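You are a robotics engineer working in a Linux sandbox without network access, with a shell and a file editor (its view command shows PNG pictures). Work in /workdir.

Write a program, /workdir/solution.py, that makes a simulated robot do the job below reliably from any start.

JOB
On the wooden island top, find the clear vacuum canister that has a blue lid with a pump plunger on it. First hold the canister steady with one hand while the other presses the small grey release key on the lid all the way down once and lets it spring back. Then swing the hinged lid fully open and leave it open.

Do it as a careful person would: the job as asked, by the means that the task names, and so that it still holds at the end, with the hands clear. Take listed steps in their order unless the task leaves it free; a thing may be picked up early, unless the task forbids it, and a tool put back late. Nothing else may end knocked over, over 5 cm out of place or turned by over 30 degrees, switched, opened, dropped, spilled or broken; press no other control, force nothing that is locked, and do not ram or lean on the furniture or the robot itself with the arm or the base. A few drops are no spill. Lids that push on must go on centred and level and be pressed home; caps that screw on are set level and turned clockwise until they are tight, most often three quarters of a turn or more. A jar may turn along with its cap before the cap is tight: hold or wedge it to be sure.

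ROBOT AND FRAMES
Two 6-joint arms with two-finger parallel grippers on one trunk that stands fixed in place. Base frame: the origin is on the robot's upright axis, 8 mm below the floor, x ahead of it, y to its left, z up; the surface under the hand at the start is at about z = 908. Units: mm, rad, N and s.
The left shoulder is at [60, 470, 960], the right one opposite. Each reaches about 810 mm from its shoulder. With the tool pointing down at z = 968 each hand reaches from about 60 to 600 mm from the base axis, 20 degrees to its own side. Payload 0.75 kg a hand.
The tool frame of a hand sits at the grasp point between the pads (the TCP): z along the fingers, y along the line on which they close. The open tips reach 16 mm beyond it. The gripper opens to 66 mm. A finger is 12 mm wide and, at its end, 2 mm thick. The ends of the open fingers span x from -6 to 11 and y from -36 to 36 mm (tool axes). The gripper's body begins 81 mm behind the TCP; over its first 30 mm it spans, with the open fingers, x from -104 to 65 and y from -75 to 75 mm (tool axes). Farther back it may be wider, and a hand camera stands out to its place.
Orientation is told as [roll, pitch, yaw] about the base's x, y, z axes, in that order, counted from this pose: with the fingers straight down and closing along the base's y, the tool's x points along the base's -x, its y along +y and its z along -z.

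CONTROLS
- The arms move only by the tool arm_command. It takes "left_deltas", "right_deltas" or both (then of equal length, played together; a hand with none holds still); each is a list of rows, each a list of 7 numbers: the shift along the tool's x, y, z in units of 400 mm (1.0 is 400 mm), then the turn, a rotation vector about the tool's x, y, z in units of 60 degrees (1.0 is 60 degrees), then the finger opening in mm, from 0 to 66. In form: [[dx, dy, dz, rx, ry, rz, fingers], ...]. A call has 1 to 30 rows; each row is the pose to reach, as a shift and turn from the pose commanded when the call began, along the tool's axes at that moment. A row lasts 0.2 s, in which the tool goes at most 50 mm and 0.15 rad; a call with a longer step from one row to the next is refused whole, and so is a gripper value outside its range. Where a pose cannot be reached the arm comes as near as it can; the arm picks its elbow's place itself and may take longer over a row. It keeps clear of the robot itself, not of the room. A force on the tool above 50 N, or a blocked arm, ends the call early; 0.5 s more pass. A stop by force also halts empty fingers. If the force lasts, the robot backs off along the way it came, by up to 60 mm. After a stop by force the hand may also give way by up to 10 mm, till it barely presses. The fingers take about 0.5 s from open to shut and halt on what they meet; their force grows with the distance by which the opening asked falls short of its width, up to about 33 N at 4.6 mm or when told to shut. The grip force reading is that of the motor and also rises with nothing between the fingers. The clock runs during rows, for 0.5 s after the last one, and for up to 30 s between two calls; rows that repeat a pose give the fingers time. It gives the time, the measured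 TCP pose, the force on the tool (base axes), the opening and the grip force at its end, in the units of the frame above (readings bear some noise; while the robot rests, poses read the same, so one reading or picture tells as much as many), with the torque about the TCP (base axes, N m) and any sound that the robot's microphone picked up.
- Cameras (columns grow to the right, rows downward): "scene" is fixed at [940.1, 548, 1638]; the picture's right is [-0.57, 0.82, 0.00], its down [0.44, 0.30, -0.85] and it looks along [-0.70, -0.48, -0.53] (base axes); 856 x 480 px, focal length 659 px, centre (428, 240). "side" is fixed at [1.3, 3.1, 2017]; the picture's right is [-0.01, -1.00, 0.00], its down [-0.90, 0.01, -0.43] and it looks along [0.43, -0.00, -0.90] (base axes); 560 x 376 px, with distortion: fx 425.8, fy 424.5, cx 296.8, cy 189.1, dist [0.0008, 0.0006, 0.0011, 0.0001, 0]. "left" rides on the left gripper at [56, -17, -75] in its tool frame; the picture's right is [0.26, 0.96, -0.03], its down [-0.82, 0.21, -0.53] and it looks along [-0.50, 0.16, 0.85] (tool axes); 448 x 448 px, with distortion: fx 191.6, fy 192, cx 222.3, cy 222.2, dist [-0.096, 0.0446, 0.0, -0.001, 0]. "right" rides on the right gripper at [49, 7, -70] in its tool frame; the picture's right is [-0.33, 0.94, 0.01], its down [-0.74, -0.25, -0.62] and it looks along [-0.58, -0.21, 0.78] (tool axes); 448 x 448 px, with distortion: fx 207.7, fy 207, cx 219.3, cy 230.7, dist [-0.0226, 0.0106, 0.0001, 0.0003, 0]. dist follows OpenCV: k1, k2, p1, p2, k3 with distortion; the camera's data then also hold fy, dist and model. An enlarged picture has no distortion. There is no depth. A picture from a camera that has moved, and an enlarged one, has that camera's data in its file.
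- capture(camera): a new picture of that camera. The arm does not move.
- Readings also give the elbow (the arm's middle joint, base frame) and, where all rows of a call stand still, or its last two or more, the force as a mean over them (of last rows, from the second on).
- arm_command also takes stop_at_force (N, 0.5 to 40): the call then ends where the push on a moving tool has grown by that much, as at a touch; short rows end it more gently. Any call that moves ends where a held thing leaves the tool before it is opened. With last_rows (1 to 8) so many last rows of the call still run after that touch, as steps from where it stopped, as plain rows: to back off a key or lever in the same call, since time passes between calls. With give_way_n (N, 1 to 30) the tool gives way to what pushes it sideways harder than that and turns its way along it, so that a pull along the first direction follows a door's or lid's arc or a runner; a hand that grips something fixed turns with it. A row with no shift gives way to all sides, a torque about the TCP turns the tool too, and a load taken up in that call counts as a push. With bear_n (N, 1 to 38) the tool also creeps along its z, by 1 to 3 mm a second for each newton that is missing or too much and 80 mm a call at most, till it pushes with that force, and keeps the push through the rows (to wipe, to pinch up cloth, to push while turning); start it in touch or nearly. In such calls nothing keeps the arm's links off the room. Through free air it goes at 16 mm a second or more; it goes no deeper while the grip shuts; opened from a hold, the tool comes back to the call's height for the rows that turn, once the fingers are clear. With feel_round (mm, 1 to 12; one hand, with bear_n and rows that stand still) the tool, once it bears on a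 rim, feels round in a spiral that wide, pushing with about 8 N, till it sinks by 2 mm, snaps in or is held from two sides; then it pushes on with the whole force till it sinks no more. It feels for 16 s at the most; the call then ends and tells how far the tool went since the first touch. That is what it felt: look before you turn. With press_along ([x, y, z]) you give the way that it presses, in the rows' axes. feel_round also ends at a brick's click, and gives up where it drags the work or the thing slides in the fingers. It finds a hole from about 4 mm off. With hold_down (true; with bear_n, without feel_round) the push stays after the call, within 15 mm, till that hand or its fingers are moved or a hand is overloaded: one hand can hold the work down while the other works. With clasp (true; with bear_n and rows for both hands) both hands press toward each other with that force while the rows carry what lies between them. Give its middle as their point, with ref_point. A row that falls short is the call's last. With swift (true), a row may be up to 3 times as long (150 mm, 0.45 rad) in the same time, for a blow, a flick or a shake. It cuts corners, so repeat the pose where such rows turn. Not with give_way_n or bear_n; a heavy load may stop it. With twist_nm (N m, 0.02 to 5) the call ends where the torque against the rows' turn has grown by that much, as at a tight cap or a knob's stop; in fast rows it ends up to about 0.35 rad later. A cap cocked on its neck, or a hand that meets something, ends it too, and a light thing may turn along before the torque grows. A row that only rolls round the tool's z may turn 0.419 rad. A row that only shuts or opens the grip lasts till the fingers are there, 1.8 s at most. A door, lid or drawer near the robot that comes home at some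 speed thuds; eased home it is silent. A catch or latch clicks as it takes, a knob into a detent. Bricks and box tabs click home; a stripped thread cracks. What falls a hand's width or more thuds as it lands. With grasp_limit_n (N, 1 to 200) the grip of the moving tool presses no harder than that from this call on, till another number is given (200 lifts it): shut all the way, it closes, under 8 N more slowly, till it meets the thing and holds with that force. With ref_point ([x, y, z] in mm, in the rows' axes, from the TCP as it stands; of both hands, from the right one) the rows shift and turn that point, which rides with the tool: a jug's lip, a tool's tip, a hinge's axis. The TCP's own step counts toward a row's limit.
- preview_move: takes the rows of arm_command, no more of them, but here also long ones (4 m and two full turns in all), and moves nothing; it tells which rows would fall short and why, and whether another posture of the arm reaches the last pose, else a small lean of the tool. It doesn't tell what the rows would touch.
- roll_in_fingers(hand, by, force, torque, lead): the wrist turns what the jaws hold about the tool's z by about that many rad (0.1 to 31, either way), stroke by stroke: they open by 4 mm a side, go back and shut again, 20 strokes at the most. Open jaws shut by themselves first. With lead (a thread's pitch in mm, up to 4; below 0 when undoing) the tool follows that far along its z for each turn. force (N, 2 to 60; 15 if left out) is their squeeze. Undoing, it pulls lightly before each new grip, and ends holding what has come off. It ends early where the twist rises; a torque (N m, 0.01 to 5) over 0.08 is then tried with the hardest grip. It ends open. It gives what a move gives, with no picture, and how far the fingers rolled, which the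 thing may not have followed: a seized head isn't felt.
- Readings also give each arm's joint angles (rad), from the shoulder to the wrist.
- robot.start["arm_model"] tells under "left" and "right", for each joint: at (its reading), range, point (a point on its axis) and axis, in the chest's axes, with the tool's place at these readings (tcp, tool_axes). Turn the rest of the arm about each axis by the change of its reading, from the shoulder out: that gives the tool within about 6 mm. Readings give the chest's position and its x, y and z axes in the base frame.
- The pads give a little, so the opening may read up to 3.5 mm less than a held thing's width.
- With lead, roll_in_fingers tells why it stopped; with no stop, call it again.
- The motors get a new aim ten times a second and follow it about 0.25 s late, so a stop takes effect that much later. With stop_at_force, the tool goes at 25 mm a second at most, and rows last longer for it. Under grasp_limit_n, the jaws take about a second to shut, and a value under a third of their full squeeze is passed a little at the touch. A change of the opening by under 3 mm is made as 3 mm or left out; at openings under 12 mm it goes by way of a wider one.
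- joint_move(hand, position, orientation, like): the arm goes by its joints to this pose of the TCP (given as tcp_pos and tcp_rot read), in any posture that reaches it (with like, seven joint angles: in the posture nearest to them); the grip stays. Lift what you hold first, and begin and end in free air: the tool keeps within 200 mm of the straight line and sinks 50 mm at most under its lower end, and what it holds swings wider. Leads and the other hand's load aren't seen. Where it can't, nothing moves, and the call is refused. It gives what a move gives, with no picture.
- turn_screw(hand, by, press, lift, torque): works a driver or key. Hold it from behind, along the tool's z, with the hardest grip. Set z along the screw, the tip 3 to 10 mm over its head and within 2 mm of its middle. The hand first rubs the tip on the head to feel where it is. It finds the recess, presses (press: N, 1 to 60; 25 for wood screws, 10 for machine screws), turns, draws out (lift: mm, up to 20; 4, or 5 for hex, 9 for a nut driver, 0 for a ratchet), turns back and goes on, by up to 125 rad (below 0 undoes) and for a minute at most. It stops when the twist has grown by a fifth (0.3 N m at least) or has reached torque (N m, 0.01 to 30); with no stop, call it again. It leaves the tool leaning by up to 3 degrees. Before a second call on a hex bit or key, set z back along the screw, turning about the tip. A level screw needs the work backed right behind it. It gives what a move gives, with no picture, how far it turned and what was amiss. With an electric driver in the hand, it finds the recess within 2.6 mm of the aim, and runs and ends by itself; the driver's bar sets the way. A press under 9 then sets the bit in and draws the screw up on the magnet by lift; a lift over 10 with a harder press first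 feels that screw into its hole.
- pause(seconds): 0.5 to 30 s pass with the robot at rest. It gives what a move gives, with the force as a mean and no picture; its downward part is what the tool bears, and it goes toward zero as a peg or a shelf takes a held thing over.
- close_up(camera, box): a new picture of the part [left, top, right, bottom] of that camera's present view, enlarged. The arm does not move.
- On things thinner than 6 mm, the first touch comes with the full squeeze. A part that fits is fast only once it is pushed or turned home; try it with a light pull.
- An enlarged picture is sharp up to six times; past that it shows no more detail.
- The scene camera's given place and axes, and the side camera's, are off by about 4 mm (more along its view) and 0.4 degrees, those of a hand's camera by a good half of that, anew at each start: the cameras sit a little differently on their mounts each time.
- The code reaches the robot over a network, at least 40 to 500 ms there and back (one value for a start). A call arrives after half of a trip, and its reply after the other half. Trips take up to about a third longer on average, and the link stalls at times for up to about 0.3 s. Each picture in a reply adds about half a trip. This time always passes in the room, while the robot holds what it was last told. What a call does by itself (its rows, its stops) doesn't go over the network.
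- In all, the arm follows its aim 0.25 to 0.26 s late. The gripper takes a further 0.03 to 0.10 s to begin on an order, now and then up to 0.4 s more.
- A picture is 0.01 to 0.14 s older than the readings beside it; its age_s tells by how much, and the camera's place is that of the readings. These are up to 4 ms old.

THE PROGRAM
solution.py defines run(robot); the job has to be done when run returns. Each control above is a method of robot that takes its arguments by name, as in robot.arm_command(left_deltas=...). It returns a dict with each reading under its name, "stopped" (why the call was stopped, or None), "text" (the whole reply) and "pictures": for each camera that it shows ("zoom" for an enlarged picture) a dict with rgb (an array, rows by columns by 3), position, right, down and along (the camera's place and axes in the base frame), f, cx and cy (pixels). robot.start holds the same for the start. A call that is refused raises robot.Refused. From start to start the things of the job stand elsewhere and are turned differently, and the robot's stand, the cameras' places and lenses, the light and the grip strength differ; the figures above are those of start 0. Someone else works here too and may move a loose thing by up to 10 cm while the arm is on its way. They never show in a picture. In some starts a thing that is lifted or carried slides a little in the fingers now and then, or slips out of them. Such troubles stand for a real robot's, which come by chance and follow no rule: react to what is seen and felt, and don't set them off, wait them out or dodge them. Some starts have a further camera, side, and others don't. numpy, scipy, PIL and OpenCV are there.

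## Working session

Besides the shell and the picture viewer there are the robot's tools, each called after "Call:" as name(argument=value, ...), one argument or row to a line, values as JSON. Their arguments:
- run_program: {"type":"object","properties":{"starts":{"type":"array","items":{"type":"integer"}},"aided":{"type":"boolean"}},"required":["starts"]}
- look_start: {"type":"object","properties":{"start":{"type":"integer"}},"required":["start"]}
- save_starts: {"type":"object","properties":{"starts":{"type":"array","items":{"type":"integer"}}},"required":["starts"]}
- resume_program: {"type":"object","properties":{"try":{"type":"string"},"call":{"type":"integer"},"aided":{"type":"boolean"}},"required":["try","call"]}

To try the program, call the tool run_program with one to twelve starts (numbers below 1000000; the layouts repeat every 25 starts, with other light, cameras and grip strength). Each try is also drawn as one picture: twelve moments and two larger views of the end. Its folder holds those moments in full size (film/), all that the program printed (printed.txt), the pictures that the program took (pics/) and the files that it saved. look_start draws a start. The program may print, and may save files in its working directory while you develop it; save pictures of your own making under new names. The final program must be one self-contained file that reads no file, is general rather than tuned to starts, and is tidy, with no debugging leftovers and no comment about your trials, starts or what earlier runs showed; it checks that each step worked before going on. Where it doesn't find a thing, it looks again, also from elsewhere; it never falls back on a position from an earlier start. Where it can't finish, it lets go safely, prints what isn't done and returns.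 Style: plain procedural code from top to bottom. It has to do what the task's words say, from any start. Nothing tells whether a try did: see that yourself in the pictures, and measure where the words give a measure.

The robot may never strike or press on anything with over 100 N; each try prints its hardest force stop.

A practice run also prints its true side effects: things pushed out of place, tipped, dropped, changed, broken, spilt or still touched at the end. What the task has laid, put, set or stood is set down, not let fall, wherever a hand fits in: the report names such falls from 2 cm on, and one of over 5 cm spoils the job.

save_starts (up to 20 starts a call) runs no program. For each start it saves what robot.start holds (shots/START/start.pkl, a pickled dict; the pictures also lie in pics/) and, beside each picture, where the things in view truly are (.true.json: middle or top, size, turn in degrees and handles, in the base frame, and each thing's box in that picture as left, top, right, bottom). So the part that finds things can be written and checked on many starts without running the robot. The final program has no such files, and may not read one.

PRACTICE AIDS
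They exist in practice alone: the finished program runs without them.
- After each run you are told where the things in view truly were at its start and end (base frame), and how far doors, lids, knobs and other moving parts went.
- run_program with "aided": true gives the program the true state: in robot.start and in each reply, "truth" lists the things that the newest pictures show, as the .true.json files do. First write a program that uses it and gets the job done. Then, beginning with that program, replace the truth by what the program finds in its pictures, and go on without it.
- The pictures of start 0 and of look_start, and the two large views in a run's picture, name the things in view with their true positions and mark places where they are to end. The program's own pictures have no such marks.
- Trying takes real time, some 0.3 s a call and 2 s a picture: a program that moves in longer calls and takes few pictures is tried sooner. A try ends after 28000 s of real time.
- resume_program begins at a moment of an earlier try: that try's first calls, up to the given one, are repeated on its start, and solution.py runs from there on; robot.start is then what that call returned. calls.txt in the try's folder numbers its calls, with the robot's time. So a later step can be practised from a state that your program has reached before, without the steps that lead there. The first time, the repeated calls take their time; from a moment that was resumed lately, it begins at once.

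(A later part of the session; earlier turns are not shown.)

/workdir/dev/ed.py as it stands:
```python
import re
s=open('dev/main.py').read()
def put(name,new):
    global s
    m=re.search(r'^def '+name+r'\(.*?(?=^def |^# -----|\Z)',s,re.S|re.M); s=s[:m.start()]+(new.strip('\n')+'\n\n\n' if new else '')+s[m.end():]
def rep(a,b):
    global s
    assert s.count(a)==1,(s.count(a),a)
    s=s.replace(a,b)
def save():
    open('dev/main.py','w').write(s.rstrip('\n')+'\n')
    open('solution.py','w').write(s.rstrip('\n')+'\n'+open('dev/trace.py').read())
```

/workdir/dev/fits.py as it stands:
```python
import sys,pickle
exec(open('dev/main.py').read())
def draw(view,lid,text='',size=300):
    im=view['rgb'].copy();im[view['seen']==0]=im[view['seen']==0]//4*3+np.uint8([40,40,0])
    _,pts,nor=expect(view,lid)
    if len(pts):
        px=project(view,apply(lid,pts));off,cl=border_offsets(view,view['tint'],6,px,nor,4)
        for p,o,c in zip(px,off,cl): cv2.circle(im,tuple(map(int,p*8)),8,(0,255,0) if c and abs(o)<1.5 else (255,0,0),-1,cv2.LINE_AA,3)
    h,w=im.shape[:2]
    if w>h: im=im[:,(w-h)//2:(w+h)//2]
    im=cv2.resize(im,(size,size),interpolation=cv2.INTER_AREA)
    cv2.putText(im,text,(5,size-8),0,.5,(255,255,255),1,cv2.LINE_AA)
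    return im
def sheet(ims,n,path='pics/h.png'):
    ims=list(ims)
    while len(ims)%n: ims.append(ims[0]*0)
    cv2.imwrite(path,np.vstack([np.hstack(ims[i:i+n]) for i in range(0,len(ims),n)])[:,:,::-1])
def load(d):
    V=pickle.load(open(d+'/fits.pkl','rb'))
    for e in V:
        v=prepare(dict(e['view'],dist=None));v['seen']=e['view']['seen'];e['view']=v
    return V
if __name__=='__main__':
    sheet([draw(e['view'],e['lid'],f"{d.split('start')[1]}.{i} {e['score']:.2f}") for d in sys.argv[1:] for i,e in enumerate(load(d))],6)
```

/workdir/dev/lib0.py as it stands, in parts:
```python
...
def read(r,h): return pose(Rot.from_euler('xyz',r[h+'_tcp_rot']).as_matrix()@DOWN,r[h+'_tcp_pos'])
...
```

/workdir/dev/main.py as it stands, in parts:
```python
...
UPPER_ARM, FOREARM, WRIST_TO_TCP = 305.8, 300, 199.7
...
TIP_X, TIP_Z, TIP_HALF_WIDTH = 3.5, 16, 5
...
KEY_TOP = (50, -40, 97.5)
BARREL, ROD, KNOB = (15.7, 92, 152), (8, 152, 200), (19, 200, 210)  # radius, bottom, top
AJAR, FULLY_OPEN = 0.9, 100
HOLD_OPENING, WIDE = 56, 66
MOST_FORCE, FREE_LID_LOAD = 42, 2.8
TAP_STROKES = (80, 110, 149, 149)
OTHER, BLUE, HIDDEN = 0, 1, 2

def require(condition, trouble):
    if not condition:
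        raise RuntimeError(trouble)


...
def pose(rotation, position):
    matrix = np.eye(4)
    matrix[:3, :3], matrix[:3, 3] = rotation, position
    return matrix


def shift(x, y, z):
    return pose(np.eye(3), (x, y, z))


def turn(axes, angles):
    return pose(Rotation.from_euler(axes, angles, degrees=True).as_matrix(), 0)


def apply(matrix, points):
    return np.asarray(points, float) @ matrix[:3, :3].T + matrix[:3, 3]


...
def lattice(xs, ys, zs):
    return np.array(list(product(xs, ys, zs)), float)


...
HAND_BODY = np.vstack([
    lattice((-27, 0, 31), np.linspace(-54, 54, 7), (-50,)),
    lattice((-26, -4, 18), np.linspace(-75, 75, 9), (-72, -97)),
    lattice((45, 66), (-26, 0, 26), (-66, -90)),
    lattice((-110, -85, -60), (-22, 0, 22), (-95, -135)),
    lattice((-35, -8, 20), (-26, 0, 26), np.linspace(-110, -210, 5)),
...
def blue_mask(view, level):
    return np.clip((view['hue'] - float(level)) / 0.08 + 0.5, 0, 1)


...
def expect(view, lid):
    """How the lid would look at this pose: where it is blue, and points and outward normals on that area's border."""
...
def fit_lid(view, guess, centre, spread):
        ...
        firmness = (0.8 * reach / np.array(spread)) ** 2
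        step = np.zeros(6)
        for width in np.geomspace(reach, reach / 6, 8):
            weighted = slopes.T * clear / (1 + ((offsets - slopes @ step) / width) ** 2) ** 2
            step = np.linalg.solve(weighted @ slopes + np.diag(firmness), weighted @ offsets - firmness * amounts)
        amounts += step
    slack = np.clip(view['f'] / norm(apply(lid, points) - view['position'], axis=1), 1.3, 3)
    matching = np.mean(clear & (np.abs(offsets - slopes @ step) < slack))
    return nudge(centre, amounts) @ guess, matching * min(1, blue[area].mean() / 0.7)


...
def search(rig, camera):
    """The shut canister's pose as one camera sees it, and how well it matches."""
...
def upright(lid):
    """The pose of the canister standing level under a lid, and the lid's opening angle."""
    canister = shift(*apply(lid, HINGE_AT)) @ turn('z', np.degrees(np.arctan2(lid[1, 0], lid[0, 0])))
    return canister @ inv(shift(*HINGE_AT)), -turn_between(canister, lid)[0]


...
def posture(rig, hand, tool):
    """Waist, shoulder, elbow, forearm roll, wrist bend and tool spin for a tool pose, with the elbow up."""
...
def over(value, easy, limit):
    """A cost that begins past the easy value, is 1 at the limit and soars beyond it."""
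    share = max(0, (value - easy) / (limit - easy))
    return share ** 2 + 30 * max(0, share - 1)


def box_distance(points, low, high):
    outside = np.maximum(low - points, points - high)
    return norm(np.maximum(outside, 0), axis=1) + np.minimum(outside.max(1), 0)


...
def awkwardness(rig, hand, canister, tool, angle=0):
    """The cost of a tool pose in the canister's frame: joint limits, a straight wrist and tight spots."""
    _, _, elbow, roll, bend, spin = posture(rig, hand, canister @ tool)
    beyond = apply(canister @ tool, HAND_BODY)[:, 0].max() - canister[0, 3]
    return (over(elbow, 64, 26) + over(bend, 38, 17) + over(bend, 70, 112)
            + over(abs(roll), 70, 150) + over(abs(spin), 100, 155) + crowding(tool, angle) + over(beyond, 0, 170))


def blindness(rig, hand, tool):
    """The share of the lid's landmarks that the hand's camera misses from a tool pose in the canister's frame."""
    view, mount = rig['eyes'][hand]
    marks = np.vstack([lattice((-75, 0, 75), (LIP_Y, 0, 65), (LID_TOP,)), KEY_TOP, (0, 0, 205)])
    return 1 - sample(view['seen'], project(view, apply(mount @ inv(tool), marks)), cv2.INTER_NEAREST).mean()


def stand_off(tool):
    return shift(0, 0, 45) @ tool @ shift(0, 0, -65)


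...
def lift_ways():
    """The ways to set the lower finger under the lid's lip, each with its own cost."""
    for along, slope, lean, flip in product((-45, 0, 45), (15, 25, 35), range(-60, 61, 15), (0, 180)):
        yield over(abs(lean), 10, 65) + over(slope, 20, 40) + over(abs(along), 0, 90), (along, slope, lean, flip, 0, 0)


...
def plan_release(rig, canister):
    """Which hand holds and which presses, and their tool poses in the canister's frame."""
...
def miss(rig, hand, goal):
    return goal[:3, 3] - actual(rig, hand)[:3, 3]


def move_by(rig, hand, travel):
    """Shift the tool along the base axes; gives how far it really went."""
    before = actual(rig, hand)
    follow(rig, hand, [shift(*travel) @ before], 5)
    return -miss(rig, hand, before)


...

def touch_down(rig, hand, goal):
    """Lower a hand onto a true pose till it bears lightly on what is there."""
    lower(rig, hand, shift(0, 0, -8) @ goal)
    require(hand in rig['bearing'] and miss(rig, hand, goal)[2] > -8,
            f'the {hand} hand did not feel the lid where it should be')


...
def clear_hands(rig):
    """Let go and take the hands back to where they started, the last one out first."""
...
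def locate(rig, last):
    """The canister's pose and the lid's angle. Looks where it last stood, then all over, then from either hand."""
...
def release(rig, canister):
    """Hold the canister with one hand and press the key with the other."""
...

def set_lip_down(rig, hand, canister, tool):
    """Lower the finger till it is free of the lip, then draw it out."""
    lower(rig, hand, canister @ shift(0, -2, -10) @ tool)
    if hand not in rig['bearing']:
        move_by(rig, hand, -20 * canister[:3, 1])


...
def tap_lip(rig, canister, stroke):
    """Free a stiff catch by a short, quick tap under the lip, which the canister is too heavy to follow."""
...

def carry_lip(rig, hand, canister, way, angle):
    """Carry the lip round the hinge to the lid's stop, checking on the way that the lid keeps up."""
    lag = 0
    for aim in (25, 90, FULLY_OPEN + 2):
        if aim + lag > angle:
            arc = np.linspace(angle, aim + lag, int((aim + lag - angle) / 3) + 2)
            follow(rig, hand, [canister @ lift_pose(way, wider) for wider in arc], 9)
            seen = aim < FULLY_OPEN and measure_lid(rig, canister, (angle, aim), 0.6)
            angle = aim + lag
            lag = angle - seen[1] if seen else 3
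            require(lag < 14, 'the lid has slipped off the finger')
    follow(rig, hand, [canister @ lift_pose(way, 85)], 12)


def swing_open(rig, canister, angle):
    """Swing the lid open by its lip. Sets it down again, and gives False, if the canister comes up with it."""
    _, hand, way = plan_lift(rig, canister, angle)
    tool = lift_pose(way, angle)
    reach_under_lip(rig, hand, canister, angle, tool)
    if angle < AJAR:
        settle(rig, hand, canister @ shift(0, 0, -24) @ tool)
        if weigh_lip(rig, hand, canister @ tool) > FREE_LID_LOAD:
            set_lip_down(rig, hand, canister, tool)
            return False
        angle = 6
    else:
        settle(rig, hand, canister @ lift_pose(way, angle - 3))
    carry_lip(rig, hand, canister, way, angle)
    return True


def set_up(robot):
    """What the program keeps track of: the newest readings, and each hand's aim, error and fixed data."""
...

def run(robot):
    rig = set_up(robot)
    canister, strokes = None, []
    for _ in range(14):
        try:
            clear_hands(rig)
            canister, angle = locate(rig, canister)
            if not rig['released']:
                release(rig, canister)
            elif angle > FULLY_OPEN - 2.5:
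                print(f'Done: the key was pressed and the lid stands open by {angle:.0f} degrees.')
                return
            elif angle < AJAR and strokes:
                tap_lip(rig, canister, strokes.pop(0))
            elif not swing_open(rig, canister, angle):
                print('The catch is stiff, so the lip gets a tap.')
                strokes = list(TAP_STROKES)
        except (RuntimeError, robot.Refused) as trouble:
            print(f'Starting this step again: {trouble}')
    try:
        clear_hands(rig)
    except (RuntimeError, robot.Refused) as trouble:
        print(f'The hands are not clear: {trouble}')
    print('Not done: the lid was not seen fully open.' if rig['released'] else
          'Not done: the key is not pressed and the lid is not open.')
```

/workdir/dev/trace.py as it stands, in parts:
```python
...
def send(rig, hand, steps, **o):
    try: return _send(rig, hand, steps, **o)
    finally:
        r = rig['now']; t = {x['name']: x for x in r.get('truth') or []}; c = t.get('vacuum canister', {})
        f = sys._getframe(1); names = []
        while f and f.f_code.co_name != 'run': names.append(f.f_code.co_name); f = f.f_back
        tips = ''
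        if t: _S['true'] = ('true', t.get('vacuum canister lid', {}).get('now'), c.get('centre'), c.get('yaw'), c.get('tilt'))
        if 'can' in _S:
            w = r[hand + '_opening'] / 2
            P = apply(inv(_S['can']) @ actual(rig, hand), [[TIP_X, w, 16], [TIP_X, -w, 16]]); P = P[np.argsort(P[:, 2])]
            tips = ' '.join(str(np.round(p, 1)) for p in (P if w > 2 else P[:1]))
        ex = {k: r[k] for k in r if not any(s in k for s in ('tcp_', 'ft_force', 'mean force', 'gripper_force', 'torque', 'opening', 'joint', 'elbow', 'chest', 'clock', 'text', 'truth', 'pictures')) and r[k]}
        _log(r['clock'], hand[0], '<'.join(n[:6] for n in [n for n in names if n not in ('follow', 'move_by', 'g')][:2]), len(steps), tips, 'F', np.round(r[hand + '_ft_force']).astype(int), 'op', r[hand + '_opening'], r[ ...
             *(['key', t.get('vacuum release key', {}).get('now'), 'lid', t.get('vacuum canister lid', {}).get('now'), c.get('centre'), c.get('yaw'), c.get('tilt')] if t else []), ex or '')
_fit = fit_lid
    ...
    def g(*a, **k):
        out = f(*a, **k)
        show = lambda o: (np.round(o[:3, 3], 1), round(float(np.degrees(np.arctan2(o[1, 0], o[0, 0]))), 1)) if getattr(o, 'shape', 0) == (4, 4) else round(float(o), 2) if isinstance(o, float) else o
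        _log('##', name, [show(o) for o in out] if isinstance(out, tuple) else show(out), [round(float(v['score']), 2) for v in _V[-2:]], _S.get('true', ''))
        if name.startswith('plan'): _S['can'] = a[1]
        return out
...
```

```bash
cd /workdir && cat > dev/t5.py <<'E'
exec(open('dev/fits.py').read().split("if __name__")[0])
V=load('runs/021_start16')
for i,e in enumerate(V[:22]): print(i,round(e['score'],2),e['spread'],e['view']['rgb'].shape,round(upright(e['lid'])[1],1))
k=[i for i,e in enumerate(V) if abs(e['score']-0.63)<0.006 and e['spread'][3]==15][0]
sheet([draw(e['view'],e['lid'],f"{e['score']:.2f}",520) for e in V[k:k+2]],2)
E
python3 dev/t5.py | tail -9
```

```text
13 0.97 (15, 15, 10, 15, 0.4, 6) (375, 560, 3) 24.4
14 0.85 (15, 15, 10, 15, 0.4, 6) (480, 856, 3) 90.3
15 0.67 (15, 15, 10, 15, 0.4, 6) (375, 560, 3) 90.6
16 0.63 (15, 15, 10, 15, 0.4, 6) (480, 856, 3) 99.9
17 0.45 (15, 15, 10, 15, 0.4, 6) (375, 560, 3) 100.3
18 0.22 (20, 20, 20, 0.4, 0.4, 10) (480, 856, 3) -0.1
19 0.05 (20, 20, 20, 0.4, 0.4, 10) (480, 856, 3) 0.0
20 0.08 (20, 20, 20, 0.4, 0.4, 10) (480, 856, 3) 0.0
21 0.14 (20, 20, 20, 0.4, 0.4, 10) (375, 560, 3) 0.0
```

View /workdir/pics/h.png

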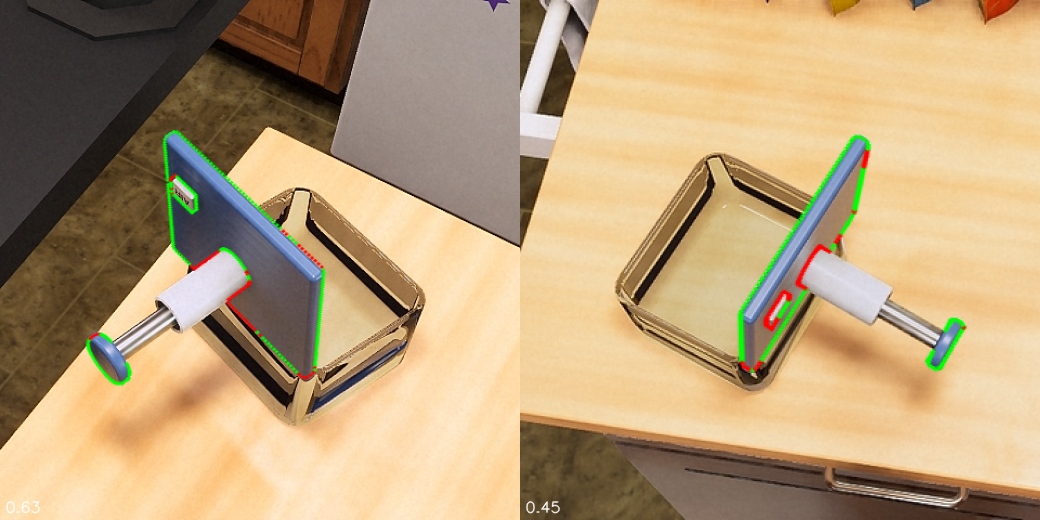

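```bash
cd /workdir && cat > dev/t5.py <<'E'
exec(open('dev/fits.py').read().split("if __name__")[0])
import glob,re
ims=[];D=[]
for d in sorted(glob.glob('runs/01[89]_*')+glob.glob('runs/02[01]_*')):
    try: V=load(d)
    except Exception: continue
    L=open(d+'/trace.txt').read().split('\n'); out=[]
    for i,e in enumerate(V):
        if e['spread'][3]!=15: continue
        m=re.search(r"\('true', ([-\d.]+)",L[e['line']])
        if not m: continue
        t=float(m.group(1))
        if t<60 or len(out)>=4: continue
        a=upright(e['lid'])[1]
        out.append(f"{'sc' if e['view']['rgb'].shape[1]>800 else 'si'} {t:.0f}:{a-t:+.1f} ({e['score']:.2f})")
        D.append((d,t,e))
        if e['score']<0.6: ims.append(draw(e['view'],e['lid'],f"{d[-2:]} {e['score']:.2f} {a-t:+.1f}",260))
    print(d[5:],' '.join(out))
sheet(ims,5); pickle.dump(D,open('dev/open.pkl','wb'))
E
python3 dev/t5.py; ls shots/*/pics/000_side.png | wc -l
```

```text
018_start10 sc 100:+0.4 (0.96) si 100:-0.1 (1.00)
018_start11 sc 100:+0.3 (1.00) si 100:+0.2 (0.98)
018_start12 sc 99:-0.2 (0.98) si 99:+0.1 (0.97)
018_start14 
018_start15 sc 100:-1.1 (1.00) si 100:-0.0 (1.00)
018_start33 sc 100:-0.3 (0.91) si 100:-0.1 (0.41)
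019_start11 
019_start15 
020_start12 sc 91:+0.2 (0.85) si 91:+0.3 (0.44) sc 100:-0.3 (0.95) si 100:+0.1 (0.99)
020_start14 sc 90:-0.4 (0.93) si 90:-0.3 (0.91) sc 100:-1.1 (0.99) si 100:-0.4 (0.93)
020_start15 sc 94:-0.4 (0.50) si 94:+0.2 (0.88) sc 100:-1.0 (1.00) si 100:+0.0 (1.00)
020_start18 sc 91:+0.1 (0.91) si 91:-0.6 (0.73) sc 100:+0.1 (0.92) si 100:-0.5 (0.91)
021_start16 sc 90:-0.2 (0.85) si 90:+0.1 (0.67) sc 100:-0.1 (0.63) si 100:+0.3 (0.45)
021_start19 sc 93:+0.0 (0.93) si 93:+0.3 (0.62) sc 100:-0.7 (1.00) si 100:+0.2 (0.98)
021_start20 sc 96:-1.5 (0.33) si 96:+0.0 (0.77) sc 100:-0.4 (0.82) si 100:-0.4 (0.95)
021_start22 sc 90:+0.1 (0.52) si 90:+0.1 (0.92) sc 100:+0.3 (0.33) si 100:+0.1 (0.98)
021_start23 sc 90:-0.7 (0.45) si 90:+0.0 (0.35) sc 100:-1.6 (1.00) si 100:-0.1 (0.99)
021_start24 sc 92:+0.1 (0.84) si 92:+0.1 (0.33) sc 100:-0.1 (0.83) si 100:-12.8 (0.48)
021_start26 
021_start39 sc 91:+0.1 (0.93) si 91:+0.2 (0.65) sc 100:-0.1 (1.00) si 100:+2.2 (0.76)
021_start43 sc 92:-0.7 (0.88) si 92:-0.5 (0.77) sc 100:-1.4 (0.98) si 100:-0.8 (0.84)
021_start46 sc 93:-0.1 (0.31) si 93:+0.3 (0.79) sc 100:+0.0 (0.93) si 100:+0.1 (0.98)
40
```

View /workdir/pics/h.png

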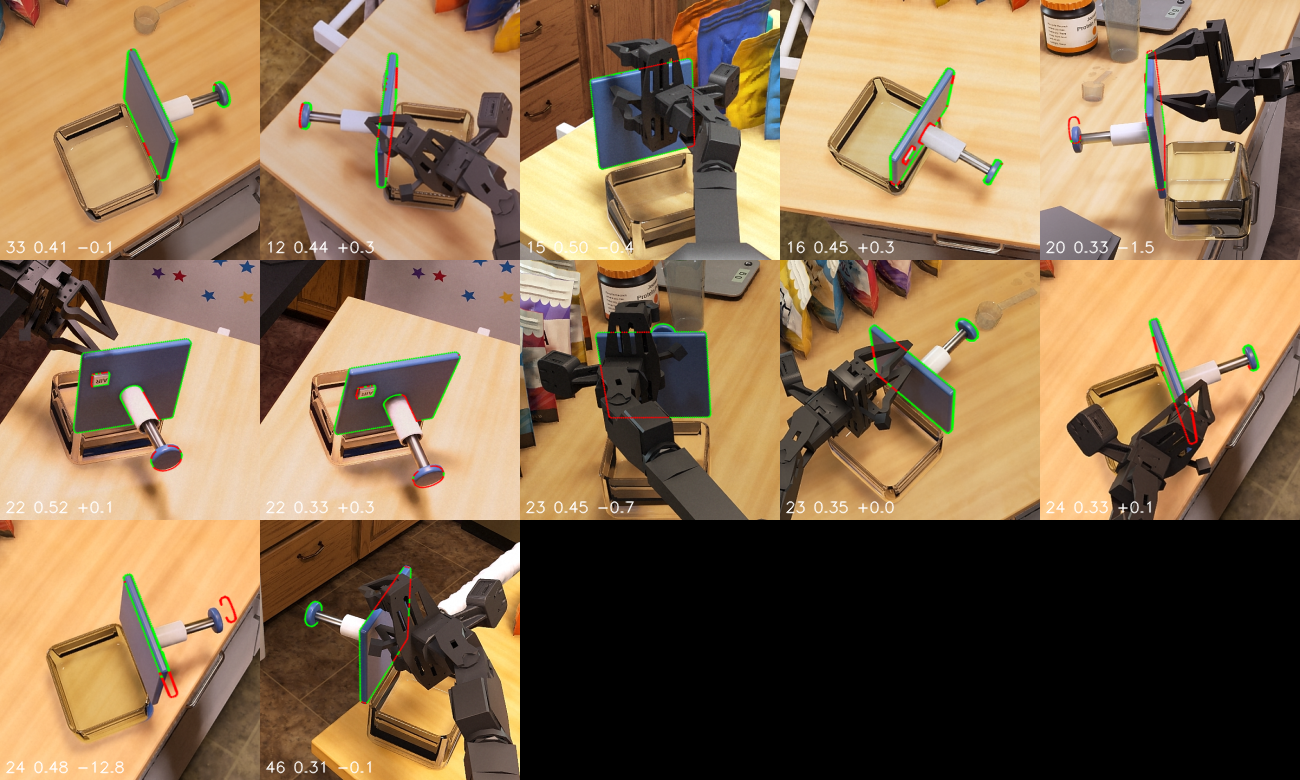

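```bash
cd /workdir && cat > dev/t5.py <<'E'
exec(open('dev/fits.py').read().split("if __name__")[0])
import glob,re
from multiprocessing import Pool
def one(d):
    try: V=load(d)
    except Exception: return []
    R=[]
    for i,e in enumerate(V[:60]):
        if 'spread' not in e or e['score']<=0: continue
        v=e['view'];area,_,_=expect(v,e['guess'])
        blue=blue_mask(v,np.clip(0.45*np.percentile(v['hue'][area],65)-0.02,0,0.2))
        b=blue[expect(v,e['lid'])[0]].mean();m=e['score']/min(1,b/0.7)
        R.append((d[5:],i,e['spread'][3],round(float(m),2),round(float(b),2),draw(v,e['lid'],f"{d[-2:]} m{m:.2f} b{b:.2f}",200) if b<0.66 and m>0.4 else None))
    return R
R=sum(Pool(4).map(one,sorted(glob.glob('runs/01[689]_*')+glob.glob('runs/02[01]_*'))),[])
print(len(R)); X=[r for r in R if r[5] is not None]
for r in X: print(r[:5])
sheet([r[5] for r in X[:24]],6)
print('max matching among low', sorted([r[3] for r in R if r[3]<0.6])[-25:])
E
OMP_NUM_THREADS=1 python3 dev/t5.py
```

```text
689
('018_start15', 12, 15, 0.55, 0.55)
('018_start33', 27, 15, 0.9, 0.32)
('020_start12', 23, 15, 0.62, 0.49)
('020_start15', 22, 15, 0.73, 0.48)
('021_start16', 15, 15, 0.77, 0.61)
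('021_start16', 16, 15, 0.77, 0.57)
('021_start16', 17, 15, 0.7, 0.45)
('021_start16', 23, 5, 0.46, 0.47)
('021_start16', 24, 15, 0.77, 0.57)
('021_start16', 25, 15, 0.7, 0.45)
('021_start16', 30, 5, 0.43, 0.43)
('021_start16', 31, 5, 0.46, 0.47)
('021_start16', 32, 15, 0.76, 0.57)
('021_start16', 33, 15, 0.7, 0.45)
('021_start16', 39, 5, 0.47, 0.47)
('021_start16', 40, 15, 0.76, 0.57)
('021_start16', 41, 15, 0.7, 0.45)
('021_start16', 46, 5, 0.43, 0.42)
('021_start16', 47, 5, 0.44, 0.48)
('021_start16', 48, 15, 0.76, 0.57)
('021_start16', 49, 15, 0.7, 0.45)
('021_start16', 54, 5, 0.41, 0.39)
('021_start16', 55, 5, 0.46, 0.48)
('021_start16', 56, 15, 0.76, 0.57)
('021_start16', 57, 15, 0.7, 0.45)
('021_start19', 27, 15, 0.71, 0.61)
('021_start20', 11, 4, 0.77, 0.66)
('021_start20', 26, 15, 0.42, 0.55)
('021_start20', 27, 15, 0.83, 0.65)
('021_start22', 18, 15, 0.73, 0.5)
('021_start22', 20, 15, 0.72, 0.32)
('021_start23', 12, 15, 0.65, 0.66)
('021_start23', 14, 15, 0.66, 0.48)
('021_start23', 15, 15, 0.87, 0.28)
('021_start24', 35, 15, 0.53, 0.44)
('021_start24', 37, 15, 0.52, 0.65)
('021_start46', 18, 15, 0.66, 0.33)
max matching among low [0.39, 0.4, 0.4, 0.4, 0.4, 0.4, 0.41, 0.41, 0.41, 0.42, 0.42, 0.42, 0.42, 0.42, 0.43, 0.43, 0.44, 0.46, 0.46, 0.46, 0.47, 0.52, 0.53, 0.55, 0.55]
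```

```bash
cd /workdir && cp dev/main.py dev/main_v4.py && python3 - <<'E'
t=open('dev/trace.py').read()
t=t.replace("c.get('yaw'), c.get('tilt')] if t else []), ex or '')","c.get('yaw'), c.get('tilt'), 'PLUNGER' * (t.get('vacuum pump plunger', {}).get('now', 0) > 0.3)] if t else []), ex or '')")
open('dev/trace.py','w').write(t)
exec(open('dev/ed.py').read())
rep("blue[area].mean() / 0.7","blue[area].mean() / 0.3")
rep("product((-45, 0, 45), (15, 25, 35)","product((-45, -20, 0, 20), (15, 25, 35)")
rep('''"""The ways to set the lower finger under the lid's lip, each with its own cost."""''','''"""The ways to set the lower finger under the lid's lip, the upper one clear of the key, each with its own cost."""''')
put('lower','''
def lower(rig, hand, goal, most_lag):
    """Lower a hand in small steps to a true pose. Gives False if something holds it back by more than this lag."""
    lag = 0
    while miss(rig, hand, goal)[2] < 0:
        if lag > most_lag:
            rig['bearing'].add(hand)
            return False
        sideways = np.clip(miss(rig, hand, goal)[:2], -3, 3) * (lag < 1.5)
        lag = max(0, lag + 2 + move_by(rig, hand, (*sideways, -3))[2])
    return True
''')
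put('touch_down','''
def touch_down(rig, hand, goal):
    """Lower a hand onto a true pose till it bears lightly on what is there."""
    require(lower(rig, hand, shift(0, 0, 8) @ goal, FIRM_LAG) and not lower(rig, hand, shift(0, 0, -8) @ goal, LIGHT_LAG),
            f'the {hand} hand did not feel the lid where it should be')
''')
put('set_lip_down','''
def set_lip_down(rig, hand, canister, tool):
    """Lower the finger till it is free of the lip, then draw it out."""
    if lower(rig, hand, canister @ shift(0, -1, -10) @ tool, FIRM_LAG):
        move_by(rig, hand, -25 * canister[:3, 1])
''')
rep("MOST_FORCE, FREE_LID_LOAD = 42, 2.8\n","MOST_FORCE, FREE_LID_LOAD = 42, 2.8\nLIGHT_LAG, FIRM_LAG = 7, 20\n")
rep('''Sets it down again, and gives False, if the canister comes up with it."""''','''Sets it down again if a stiff catch makes the canister come up with it."""''')
rep('''            set_lip_down(rig, hand, canister, tool)
            return False
''','''            set_lip_down(rig, hand, canister, tool)
            return
''')
rep('''    carry_lip(rig, hand, canister, way, angle)
    return True
''','''    carry_lip(rig, hand, canister, way, angle)
''')
put('run','''
def run(robot):
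    rig = set_up(robot)
    canister, strokes, troubles = None, [], 0
    for _ in range(20):
        try:
            clear_hands(rig)
            canister, angle = locate(rig, canister)
            if not rig['released']:
                release(rig, canister)
            elif angle > FULLY_OPEN - 2.5:
                print(f'Done: the key was pressed and the lid stands open by {angle:.0f} degrees.')
                return
            elif angle < AJAR and strokes:
                print('The lid is still in its catch, so its lip gets a tap.')
                tap_lip(rig, canister, strokes.pop(0))
            else:
                strokes = list(TAP_STROKES)
                swing_open(rig, canister, angle)
        except (RuntimeError, robot.Refused) as trouble:
            print(f'This step did not work: {trouble}')
            troubles += 1
            if troubles == 6:
                break
    try:
        clear_hands(rig)
    except (RuntimeError, robot.Refused) as trouble:
        print(f'The hands are not clear: {trouble}')
    print('Not done: the lid was not seen fully open.' if rig['released'] else
          'Not done: the key is not pressed and the lid is not open.')
''')
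save()
E
OMP_NUM_THREADS=1 python3 dev/tpath.py
```

```text
0 2.0 0.8 1.8: | r can 62 tab 129 green shaker lid 33 | l can 44 tab 176 | l can 70 tab 144 | l can 70 tab 144
1 1.7 1.1 2.5: | r can 67 tab 119 green shaker lid 29 | l can 63 tab 191 | l can 70 tab 144 | l can 67 tab 121
2 2.5 1.4 1.9: | l can 66 tab 143 | r can 77 tab 182 | l can 68 tab 141 | l can 68 tab 141
3 2.2 1.5 1.7: | l can 62 tab 129 | r can 68 tab 191 | l can 68 tab 141 | r can 58 tab 114
4 1.5 1.0 1.6: | r can 67 tab 119 | l can 61 tab 191 | l can 68 tab 143 | l can 68 tab 143
5 2.4 1.3 3.8: | l can 49 tab 150 | r can 72 tab 174 | r can 68 tab 141 | r can 53 tab 105
6 2.3 1.1 1.5: | r can 59 tab 115 | l can 63 tab 191 | l can 70 tab 144 | l can 70 tab 144
7 2.2 3.6 3.7: | r can 54 tab 138 | l can 77 tab 182 | l can 68 tab 143 | l can 58 tab 114
8 1.7 1.2 2.2: | r can 54 tab 138 | l can 44 tab 175 | l can 68 tab 143 | l can 65 tab 119
9 2.1 1.3 1.4: | l can 71 tab 122 | r can 63 tab 184 | r can 68 tab 141 | r can 62 tab 132
10 1.9 0.8 2.0: | r can 62 tab 129 green shaker lid 63 | l can 64 tab 184 | l can 70 tab 144 | l can 67 tab 121
11 2.5 1.2 1.6: | l can 60 tab 134 | r can 68 tab 191 | r can 68 tab 141 | l can 58 tab 114
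12 4.3 2.4 1.9: | l can 61 tab 115 | r can 44 tab 168 | r can 62 tab 135 | r can 62 tab 135
13 3.8 1.8 1.6: | l can 61 tab 115 | r can 54 tab 168 | r can 68 tab 143 | r can 68 tab 143
14 4.1 3.9 3.3: | r can 49 tab 150 | l can 37 tab 182 | r can 62 tab 135 | r can 56 tab 124
15 2.5 1.2 2.2: | l can 49 tab 150 | r can 71 tab 174 | r can 70 tab 144 | r can 64 tab 118
16 1.5 2.3 2.1: | r can 54 tab 138 | l can 58 tab 198 | l can 68 tab 143 | l can 62 tab 135
17 3.0 1.3 1.7: | l can 64 tab 135 | r can 55 tab 174 | r can 70 tab 144 | r can 70 tab 144
18 22.9 3.4 3.8: | r can 59 tab 115 | l can 13 tab 164 | r can 62 tab 135 | l can 52 tab 122
19 3.3 1.4 3.7: | l can 57 tab 134 whey protein pouch 44 | r can 45 tab 191 | l can 68 tab 141 whey protein pouch 61 | l can 64 tab 118
20 1.7 1.2 1.3: | l can 64 tab 134 | r can 63 tab 184 | r can 68 tab 141 | l can 56 tab 124
21 3.9 2.4 2.0: | l can 64 tab 129 | r can 54 tab 168 | r can 68 tab 143 | r can 62 tab 135
22 2.6 1.6 1.5: | l can 52 tab 120 | r can 57 tab 198 | l can 68 tab 141 | r can 49 tab 107
23 2.1 0.8 2.0: | r can 59 tab 115 | l can 61 tab 191 | l can 70 tab 144 | l can 67 tab 121
24 1.9 1.3 2.8: | r can 67 tab 119 | l can 61 tab 191 | l can 68 tab 143 | l can 65 tab 119
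```

```bash
cd /workdir && cat > dev/t6.py <<'E'
import json,pickle,types,time
from scipy.optimize import minimize
exec(open('dev/main.py').read())
np.set_printoptions(suppress=True,linewidth=200)
s=pickle.load(open('shots/18/start.pkl','rb'));rig=set_up(types.SimpleNamespace(start=s))
C=shift(529,207,895)@turn('z',13)
def mk(p):
    tool = turn('ZYZ', (p[0], 90 + p[1], p[2]))
    corner = TIP_X + TIP_HALF_WIDTH * np.clip(-tool[2, 0] / 0.2, -1, 1)
    return shift(*KEY_TOP) @ tool @ shift(-corner, 0, -TIP_Z)
def gap(tool):
    b=apply(tool,HAND_BODY);p=np.column_stack([norm(b[:,:2],axis=1),b[:,2]])
    return round(min(box_distance(p,(-r,l),(r,h)).min() for r,l,h in (BARREL,ROD,KNOB))),round(box_distance(b,(-75,-79,0),(75,65,92)).min())
def cost(p,hand='left'):
    t=mk(p)
    return 1.3*over(p[1],75,35)+awkwardness(rig,hand,C,t)+awkwardness(rig,hand,C,stand_off(t))+2*blindness(rig,hand,stand_off(t))+blindness(rig,hand,shift(0,0,15)@t)
t0=time.time();print('plan',plan_release(rig,C)[0],time.time()-t0)
P=sorted((cost(p),p) for p in product(range(0,360,15),(25,35,45,55,65,75,85),range(-180,180,15)))
for c,p in P[:10]:
    r=minimize(cost,p,method='Nelder-Mead',options=dict(initial_simplex=np.vstack([p,p+np.eye(3)*6]),maxfev=150));t=mk(r.x)
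    print(round(c,1),p,round(r.fun,1),r.x.round(),'gap',gap(t),gap(stand_off(t)),posture(rig,'left',C@t).round(),posture(rig,'left',C@stand_off(t)).round()[2:5],round(blindness(rig,'left',stand_off(t)),2))
c,_,_,_,t=plan_release(rig,C);print(np.round(Rotation.from_matrix(t[:3,:3]).as_euler('ZYZ',True)),gap(t),gap(stand_off(t)),posture(rig,'left',C@t).round(),posture(rig,'left',C@stand_off(t)).round())
E
OMP_NUM_THREADS=1 python3 dev/t6.py
```

```text
plan 22.895939433147852 1.5671615600585938
16.6 (255, 35, 150) 16.0 [255.  35. 149.] gap (7, 16) (56, 97) [ -12.   36.   41.  -55.   79. -123.] [ 27. -55.  92.] 0.45
18.4 (255, 35, 30) 15.5 [255.  36.  28.] gap (7, 7) (58, 96) [-13.  37.  41. -55.  79. 116.] [ 26. -54.  93.] 0.27
19.5 (255, 35, 165) 12.9 [252.  30. 165.] gap (12, 14) (63, 94) [ -11.   34.   40.  -61.   82. -103.] [ 26. -61.  94.] 0.55
22.1 (255, 35, -150) 17.4 [ 255.   35. -156.] gap (7, 6) (59, 94) [-12.  36.  41. -55.  79. -67.] [ 27. -55.  93.] 0.09
22.9 (270, 45, -75) 9.3 [263.  45. -74.] gap (10, 10) (51, 105) [-15.  39.  41. -44.  74.   2.] [ 26. -43.  89.] 0.36
23.0 (255, 35, -165) 14.8 [ 254.   35. -159.] gap (8, 8) (59, 96) [-12.  36.  41. -55.  80. -70.] [ 26. -55.  93.] 0.27
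23.2 (255, 35, -180) 14.8 [ 252.   28. -188.] gap (12, 14) (64, 91) [-11.  33.  40. -63.  83. -94.] [ 26. -63.  94.] 0.45
23.2 (15, 45, 75) 13.2 [14. 43. 71.] gap (7, 7) (47, 97) [-43.  39.  41.  46.  75.  -7.] [26. 45. 89.] 0.36
23.9 (255, 25, 165) 12.9 [252.  30. 165.] gap (12, 14) (63, 94) [ -11.   34.   40.  -61.   82. -103.] [ 26. -61.  94.] 0.55
24.0 (15, 45, 90) 20.0 [11. 48. 94.] gap (3, 17) (43, 111) [-42.  41.  43.  40.  73.  21.] [28. 39. 88.] 0.36
[-90. 135. -70.] (4, 11) (45, 106) [-16.  44.  48. -42.  67.   2.] [-11.  48.  38. -41.  80.  -4.]
```

```bash
cd /workdir && python3 - <<'E'
s=open('dev/t6.py').read()
s=s.replace("shift(-corner, 0, -TIP_Z)","shift(-corner, SIDE, -TIP_Z)")
s=s.replace("    return 1.3*","    o=apply(t,lattice((-2,9),(SIDE,),(16,)))\n    return over(box_distance(o,(-75,-79,0),(75,65,92)).min(),30,12)+1.3*")
a,b=s.split("t0=time.time()")
b=b.split('\n')[1:-2]
s=a+"for SIDE in (-33,33):\n"+'\n'.join('    '+l for l in b).replace('P[:10]','P[:6]')
open('dev/t7.py','w').write(s)
E
OMP_NUM_THREADS=1 python3 dev/t7.py
```

```text
5.3 (270, 35, -180) 5.1 [ 273.   35. -179.] gap (12, 22) (48, 106) [-12.  42.  51. -55.  62. -98.] [ 47. -52.  73.] 0.36
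5.7 (270, 35, 165) 5.1 [273.  35. 181.] gap (12, 22) (48, 106) [-12.  42.  51. -55.  62. -98.] [ 47. -52.  73.] 0.36
13.5 (270, 35, 150) 5.5 [271.  35. 159.] gap (12, 14) (52, 96) [ -12.   41.   52.  -56.   63. -117.] [ 48. -53.  74.] 0.45
14.3 (270, 35, -165) 5.1 [ 273.   35. -179.] gap (12, 22) (48, 106) [-12.  42.  51. -55.  62. -98.] [ 47. -52.  73.] 0.36
14.9 (270, 45, -165) 5.9 [ 270.   42. -166.] gap (12, 28) (48, 117) [-14.  38.  39. -45.  70. -95.] [ 29. -44.  83.] 0.27
15.3 (270, 45, 150) 5.5 [270.  35. 163.] gap (13, 16) (53, 98) [ -12.   40.   50.  -56.   65. -113.] [ 45. -53.  75.] 0.45
6.5 (15, 35, -150) 5.2 [  11.   37. -156.] gap (12, 15) (50, 97) [-46.  37.  42.  53.  71. 121.] [34. 51. 83.] 0.45
7.4 (15, 35, -165) 5.3 [  12.   35. -163.] gap (12, 12) (52, 99) [-46.  36.  41.  54.  72. 113.] [32. 53. 84.] 0.45
12.0 (270, 35, 15) 6.7 [266.  37.  14.] gap (12, 12) (51, 105) [-13.  36.  38. -51.  72.  91.] [ 27. -50.  84.] 0.45
14.2 (270, 45, -30) 6.6 [267.  42. -25.] gap (12, 12) (53, 108) [-13.  37.  39. -46.  72.  50.] [ 27. -45.  85.] 0.45
15.2 (15, 35, -180) 5.3 [  12.   35. -169.] gap (12, 12) (53, 99) [-46.  35.  40.  54.  72. 108.] [31. 53. 84.] 0.45
17.7 (270, 35, 0) 6.7 [266.  37.  14.] gap (12, 12) (51, 105) [-13.  36.  38. -51.  72.  91.] [ 27. -50.  84.] 0.45
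```

```bash
cd /workdir && grep " 42.1 s\| 81.1 s\| 77.4 s\| 225.1 s\| 255.0 s" runs/021_start43/calls.txt; printf 'def run(robot):\n    robot.pause(seconds=0.5)\n' > solution.py
```

```text
28 42.1 s arm_command
59 77.4 s arm_command
60 81.1 s arm_command
162 225.1 s arm_command
182 255.0 s arm_command
```

Call:
resume_program(
  try="021_start43",
  call=28,
  aided=true,
)

```text
start 43: the program ran to its end; ended at 43 s after 1 calls; force stops 0; side effects: vacuum box is still touched; vacuum box lid is still touched; vacuum box lid was not taken as far as it goes; picture: runs/023_start43/film.png
truly, at the start (base frame, mm): vacuum canister middle [529.0, 207.0, 935.0], turned 13.0 degrees; vacuum release key middle [586.0, 179.0, 990.0], slid to -0.0 (shut 0.0, open 3.0); vacuum canister lid middle [530.0, 201.0, 983.0], turned to -0.0 degrees (shut 0.0, open 100.0); vacuum pump plunger middle [529.0, 207.0, 1082.0], slid to -0.0 (shut 0.0, open 40.0)
truly, at the end (base frame, mm): vacuum canister middle [529.0, 208.0, 935.0], turned 13.0 degrees; vacuum release key middle [587.0, 180.0, 990.0], slid to -0.0 (shut 0.0, open 3.0); vacuum canister lid middle [530.0, 202.0, 983.0], turned to -0.0 degrees (shut 0.0, open 100.0); vacuum pump plunger middle [529.0, 208.0, 1082.0], slid to -0.0 (shut 0.0, open 40.0); island left drawer middle [569.0, 11.0, 752.0], slid to 0.0 (shut 0.0, open 300.0); whey protein pouch middle [819.0, 309.0, 998.0], turned 176.0 degrees; berry collagen pouch middle [860.0, 221.0, 998.0], turned -179.0 degrees; peach electrolytes pouch middle [862.0, 147.0, 994.0], turned 179.0 degrees; vanilla protein pouch middle [888.0, 85.0, 1001.0], turned 179.0 degrees; daily greens pouch middle [891.0, 19.0, 999.0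], turned 179.0 degrees; powder scoop middle [729.0, -198.0, 903.0], turned -78.0 degrees
truly, parts that move: vacuum release key slides from 0 (shut) to 3 (open) mm: -0 at the start, -0 to -0 on the way, -0 at the end; vacuum canister lid turns from 0 (shut) to 100 (open) degrees: -0 at the start, -0 to -0 on the way, -0 at the end; vacuum pump plunger slides from 0 (shut) to 40 (open) mm: -0 at the start, -0 to -0 on the way, -0 at the end; island left drawer slides from 0 (shut) to 300 (open) mm: 0 at the start, 0 to 0 on the way, 0 at the end
```

Call:
resume_program(
  try="021_start43",
  call=60,
  aided=true,
)

```text
start 43: the program ran to its end; ended at 82 s after 1 calls; force stops 0; side effects: vacuum box is still touched; vacuum box lid is still touched; vacuum box lid was not taken as far as it goes; picture: runs/024_start43/film.png
truly, at the start (base frame, mm): vacuum canister middle [529.0, 207.0, 935.0], turned 13.0 degrees; vacuum release key middle [586.0, 179.0, 990.0], slid to -0.0 (shut 0.0, open 3.0); vacuum canister lid middle [530.0, 201.0, 983.0], turned to -0.0 degrees (shut 0.0, open 100.0); vacuum pump plunger middle [529.0, 207.0, 1082.0], slid to -0.0 (shut 0.0, open 40.0)
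truly, at the end (base frame, mm): vacuum canister middle [529.0, 208.0, 935.0], turned 13.0 degrees; vacuum release key middle [587.0, 180.0, 990.0], slid to -0.0 (shut 0.0, open 3.0); vacuum canister lid middle [530.0, 202.0, 983.0], turned to -0.0 degrees (shut 0.0, open 100.0); vacuum pump plunger middle [529.0, 208.0, 1082.0], slid to -0.0 (shut 0.0, open 40.0); whey protein pouch middle [819.0, 309.0, 998.0], turned 176.0 degrees; peach electrolytes pouch middle [862.0, 147.0, 994.0], turned 179.0 degrees; berry collagen pouch middle [860.0, 221.0, 998.0], turned -179.0 degrees; powder scoop middle [729.0, -198.0, 903.0], turned -78.0 degrees; vanilla protein pouch middle [888.0, 85.0, 1001.0], turned 179.0 degrees; daily greens pouch middle [891.0, 19.0, 999.0], turned 179.0 degrees
truly, parts that move: vacuum release key slides from 0 (shut) to 3 (open) mm: -0 at the start, -0 to 3 on the way, -0 at the end; vacuum canister lid turns from 0 (shut) to 100 (open) degrees: -0 at the start, -0 to -0 on the way, -0 at the end; vacuum pump plunger slides from 0 (shut) to 40 (open) mm: -0 at the start, -0 to 8.2 on the way, -0 at the end
```

```bash
cd /workdir && python3 - <<'E'
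s=open('dev/t7.py').read()
s=s.replace("np.set_printoptions","def stand_off(t): return shift(0,0,30)@t@shift(0,0,-40)\nnp.set_printoptions").replace("(-33,33)","(0,-33,33)").replace("over(box_distance(o","(SIDE!=0)*over(box_distance(o").replace("P[:6]","P[:4]")
open('dev/t8.py','w').write(s)
E
OMP_NUM_THREADS=1 python3 dev/t8.py
```

```text
16.3 (255, 35, 150) 15.0 [252.  35. 150.] gap (8, 18) (31, 69) [ -12.   34.   36.  -55.   83. -122.] [ 26. -55.  91.] 0.55
18.2 (255, 35, 30) 11.9 [254.  41.  42.] gap (9, 9) (32, 67) [-14.  36.  36. -48.  82. 125.] [ 25. -48.  91.] 0.55
18.7 (255, 45, 75) 10.7 [254.  43.  77.] gap (12, 13) (28, 69) [-14.  37.  37. -46.  82. 160.] [ 26. -46.  91.] 0.45
18.7 (15, 45, 75) 11.6 [17. 44. 73.] gap (9, 9) (15, 67) [-43.  36.  36.  45.  78.  -5.] [26. 45. 88.] 0.55
5.6 (270, 35, 165) 5.4 [268.  35. 168.] gap (15, 18) (28, 71) [ -12.   39.   47.  -55.   67. -109.] [ 44. -54.  73.] 0.45
5.8 (270, 35, -180) 5.7 [ 268.   35. -182.] gap (15, 22) (25, 75) [ -12.   39.   46.  -55.   67. -100.] [ 43. -53.  74.] 0.55
12.3 (15, 35, -15) 8.9 [ 14.  36. -14.] gap (10, 10) (18, 64) [-45.  34.  33.  53.  76. -92.] [26. 52. 84.] 0.36
12.4 (270, 45, -165) 5.4 [ 269.   35. -192.] gap (14, 18) (28, 71) [ -12.   39.   47.  -55.   66. -109.] [ 45. -54.  73.] 0.45
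5.8 (15, 35, -165) 5.2 [  12.   36. -161.] gap (12, 14) (30, 67) [-46.  36.  41.  54.  72. 116.] [37. 53. 79.] 0.55
6.4 (15, 35, -150) 5.1 [  11.   37. -157.] gap (12, 15) (29, 67) [-46.  37.  43.  53.  71. 121.] [38. 52. 78.] 0.55
10.2 (15, 35, -180) 6.2 [  11.   37. -185.] gap (12, 12) (17, 69) [-45.  35.  37.  51.  73.  96.] [32. 50. 80.] 0.64
12.4 (270, 35, 15) 6.7 [266.  37.  14.] gap (12, 12) (20, 70) [-13.  36.  38. -51.  72.  91.] [ 32. -50.  79.] 0.45
```

```bash
cd /workdir && ls runs/021_start43/film; python3 - <<'E'
from PIL import Image
import glob
f=sorted(glob.glob('runs/021_start43/film/*'))
im=Image.open(f[4]);print(im.size)
w,h=im.size
a=im.crop((int(w*.52),int(h*.15),int(w*.85),int(h*.75)));a=a.resize((a.width*700//a.height,700),Image.LANCZOS)
a.save('pics/h.png')
E
```

```text
00_0s.png
01_17s.png
02_38s.png
03_58s.png
04_75s.png
05_96s.png
06_107s.png
07_126s.png
08_155s.png
09_187s.png
10_225s.png
11_261s.png
(640, 400)
```

View /workdir/pics/h.png

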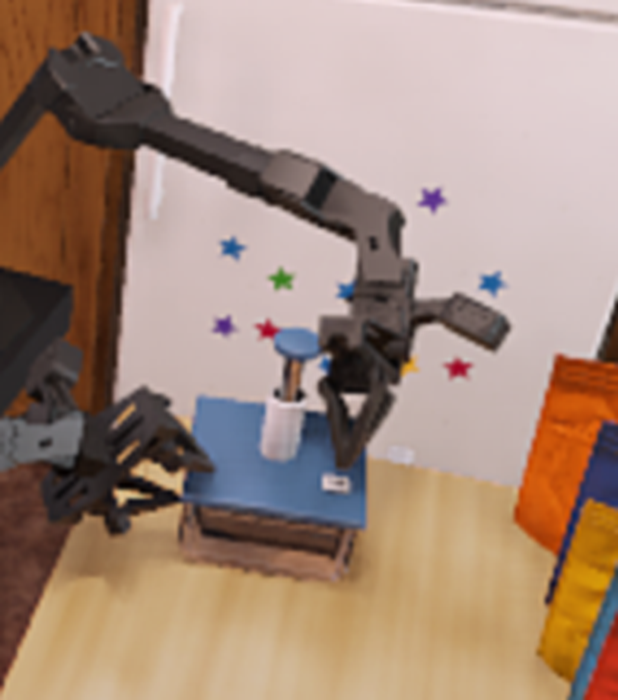

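```bash
cd /workdir && cat > dev/t8.py <<'E'
import json,pickle,types,time
from scipy.optimize import minimize
from multiprocessing import Pool
exec(open('dev/main.py').read())
np.set_printoptions(suppress=True,linewidth=200)
s=pickle.load(open('shots/18/start.pkl','rb'));rig=set_up(types.SimpleNamespace(start=s))
C=shift(529,207,895)@turn('z',13)
def body(w):
    bl=np.vstack([lattice(np.linspace(-2-23*k,9+20*k,4),[s*(w+u) for s in (-1,1) for u in (0,3+23*k)],(16-60*k,)) for k in (0.3,0.6,1)])
    return np.vstack([bl,lattice((-26,-4,18),np.linspace(-75,75,15),(-72,-85,-97)),HAND_BODY[75:]])
def mk(p,side):
    tool = turn('ZYZ', (p[0], 90 + p[1], p[2]))
    corner = TIP_X + TIP_HALF_WIDTH * np.clip(-tool[2, 0] / 0.2, -1, 1)
    return shift(*KEY_TOP) @ tool @ shift(-corner, side, -TIP_Z)
def gap(tool,B):
    b=apply(tool,B);p=np.column_stack([norm(b[:,:2],axis=1),b[:,2]])
    return min(box_distance(p,(-r,l),(r,h)).min() for r,l,h in (BARREL,ROD,KNOB)),box_distance(b[32:],(-75,-79,0),(75,65,92)).min()
def job(a):
    side,el=a;B=body(abs(side))
    def cost(p):
        t=mk(p,side);q=posture(rig,'left',C@t);g=gap(t,B)
        span=norm(apply(C@t,(0,0,-WRIST_TO_TCP))-rig['shoulder']['left'])
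        o=box_distance(apply(t,lattice((-2,9),(side,),(16,))),(-75,-79,0),(75,65,92)).min() if side else 99
        return -min(g[0],g[1]*2,o*2)+3*max(0,span-605.8*np.cos(np.radians(el/2)))+max(0,q[4]-105)+max(0,abs(q[5])-150)+max(0,25-p[1])*3
    P=sorted((cost(p),p) for p in product(range(0,360,15),(25,35,45,55,65),range(-180,180,20)))
    R=sorted([(r.fun,tuple(r.x)) for r in (minimize(cost,p,method='Nelder-Mead',options=dict(initial_simplex=np.vstack([p,p+np.eye(3)*6]),maxfev=200)) for c,p in P[:12])])
    return '\n'.join(f"{a} {np.round(x)} gap {np.round(gap(mk(x,side),B))} {posture(rig,'left',C@mk(x,side)).round()}" for f,x in R[:7:3])
print('\n'.join(Pool(4).map(job,list(product((0,-33,33),(40,26))))))
E
OMP_NUM_THREADS=1 python3 dev/t8.py
```

```text
(0, 40) [ 252.   28. -192.] gap [27. 14.] [-11.  34.  40. -62.  82. -99.]
(0, 40) [ 252.   28. -192.] gap [27. 14.] [-11.  34.  40. -62.  82. -99.]
(0, 40) [256.  37.   3.] gap [16.  8.] [-13.  37.  40. -53.  78.  88.]
(0, 26) [ 246.   30. -192.] gap [31. 16.] [ -11.   27.   26.  -60.   90. -103.]
(0, 26) [246.  30. 168.] gap [31. 16.] [ -11.   27.   26.  -60.   90. -103.]
(0, 26) [250.  38. -86.] gap [20. 10.] [-13.  29.  26. -51.  88.  -2.]
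(-33, 40) [260.  26. 167.] gap [21. 11.] [ -10.   32.   40.  -66.   75. -101.]
(-33, 40) [260.  26. 167.] gap [21. 11.] [ -10.   32.   40.  -66.   75. -101.]
(-33, 40) [256.  27. 131.] gap [18.  9.] [  -9.   31.   40.  -64.   78. -134.]
(-33, 26) [ 254.   27. -192.] gap [25. 13.] [ -10.   25.   26.  -62.   83. -105.]
(-33, 26) [254.  27. 168.] gap [25. 13.] [ -10.   25.   26.  -62.   83. -105.]
(-33, 26) [254.  27. 165.] gap [25. 13.] [ -10.   25.   26.  -63.   83. -107.]
(33, 40) [  15.   29. -169.] gap [13.  7.] [-48.  33.  40.  62.  74. 102.]
(33, 40) [266.  35.   1.] gap [11.  6.] [-12.  36.  40. -54.  71.  81.]
(33, 40) [  20.   29. -129.] gap [10.  5.] [-49.  31.  40.  62.  78. 138.]
(33, 26) [  22.   25. -171.] gap [20. 10.] [-48.  25.  26.  65.  83. 101.]
(33, 26) [  22.   30. -157.] gap [19. 10.] [-48.  25.  26.  60.  84. 116.]
(33, 26) [255.  25.   2.] gap [19. 10.] [-10.  26.  26. -65.  83.  89.]
```

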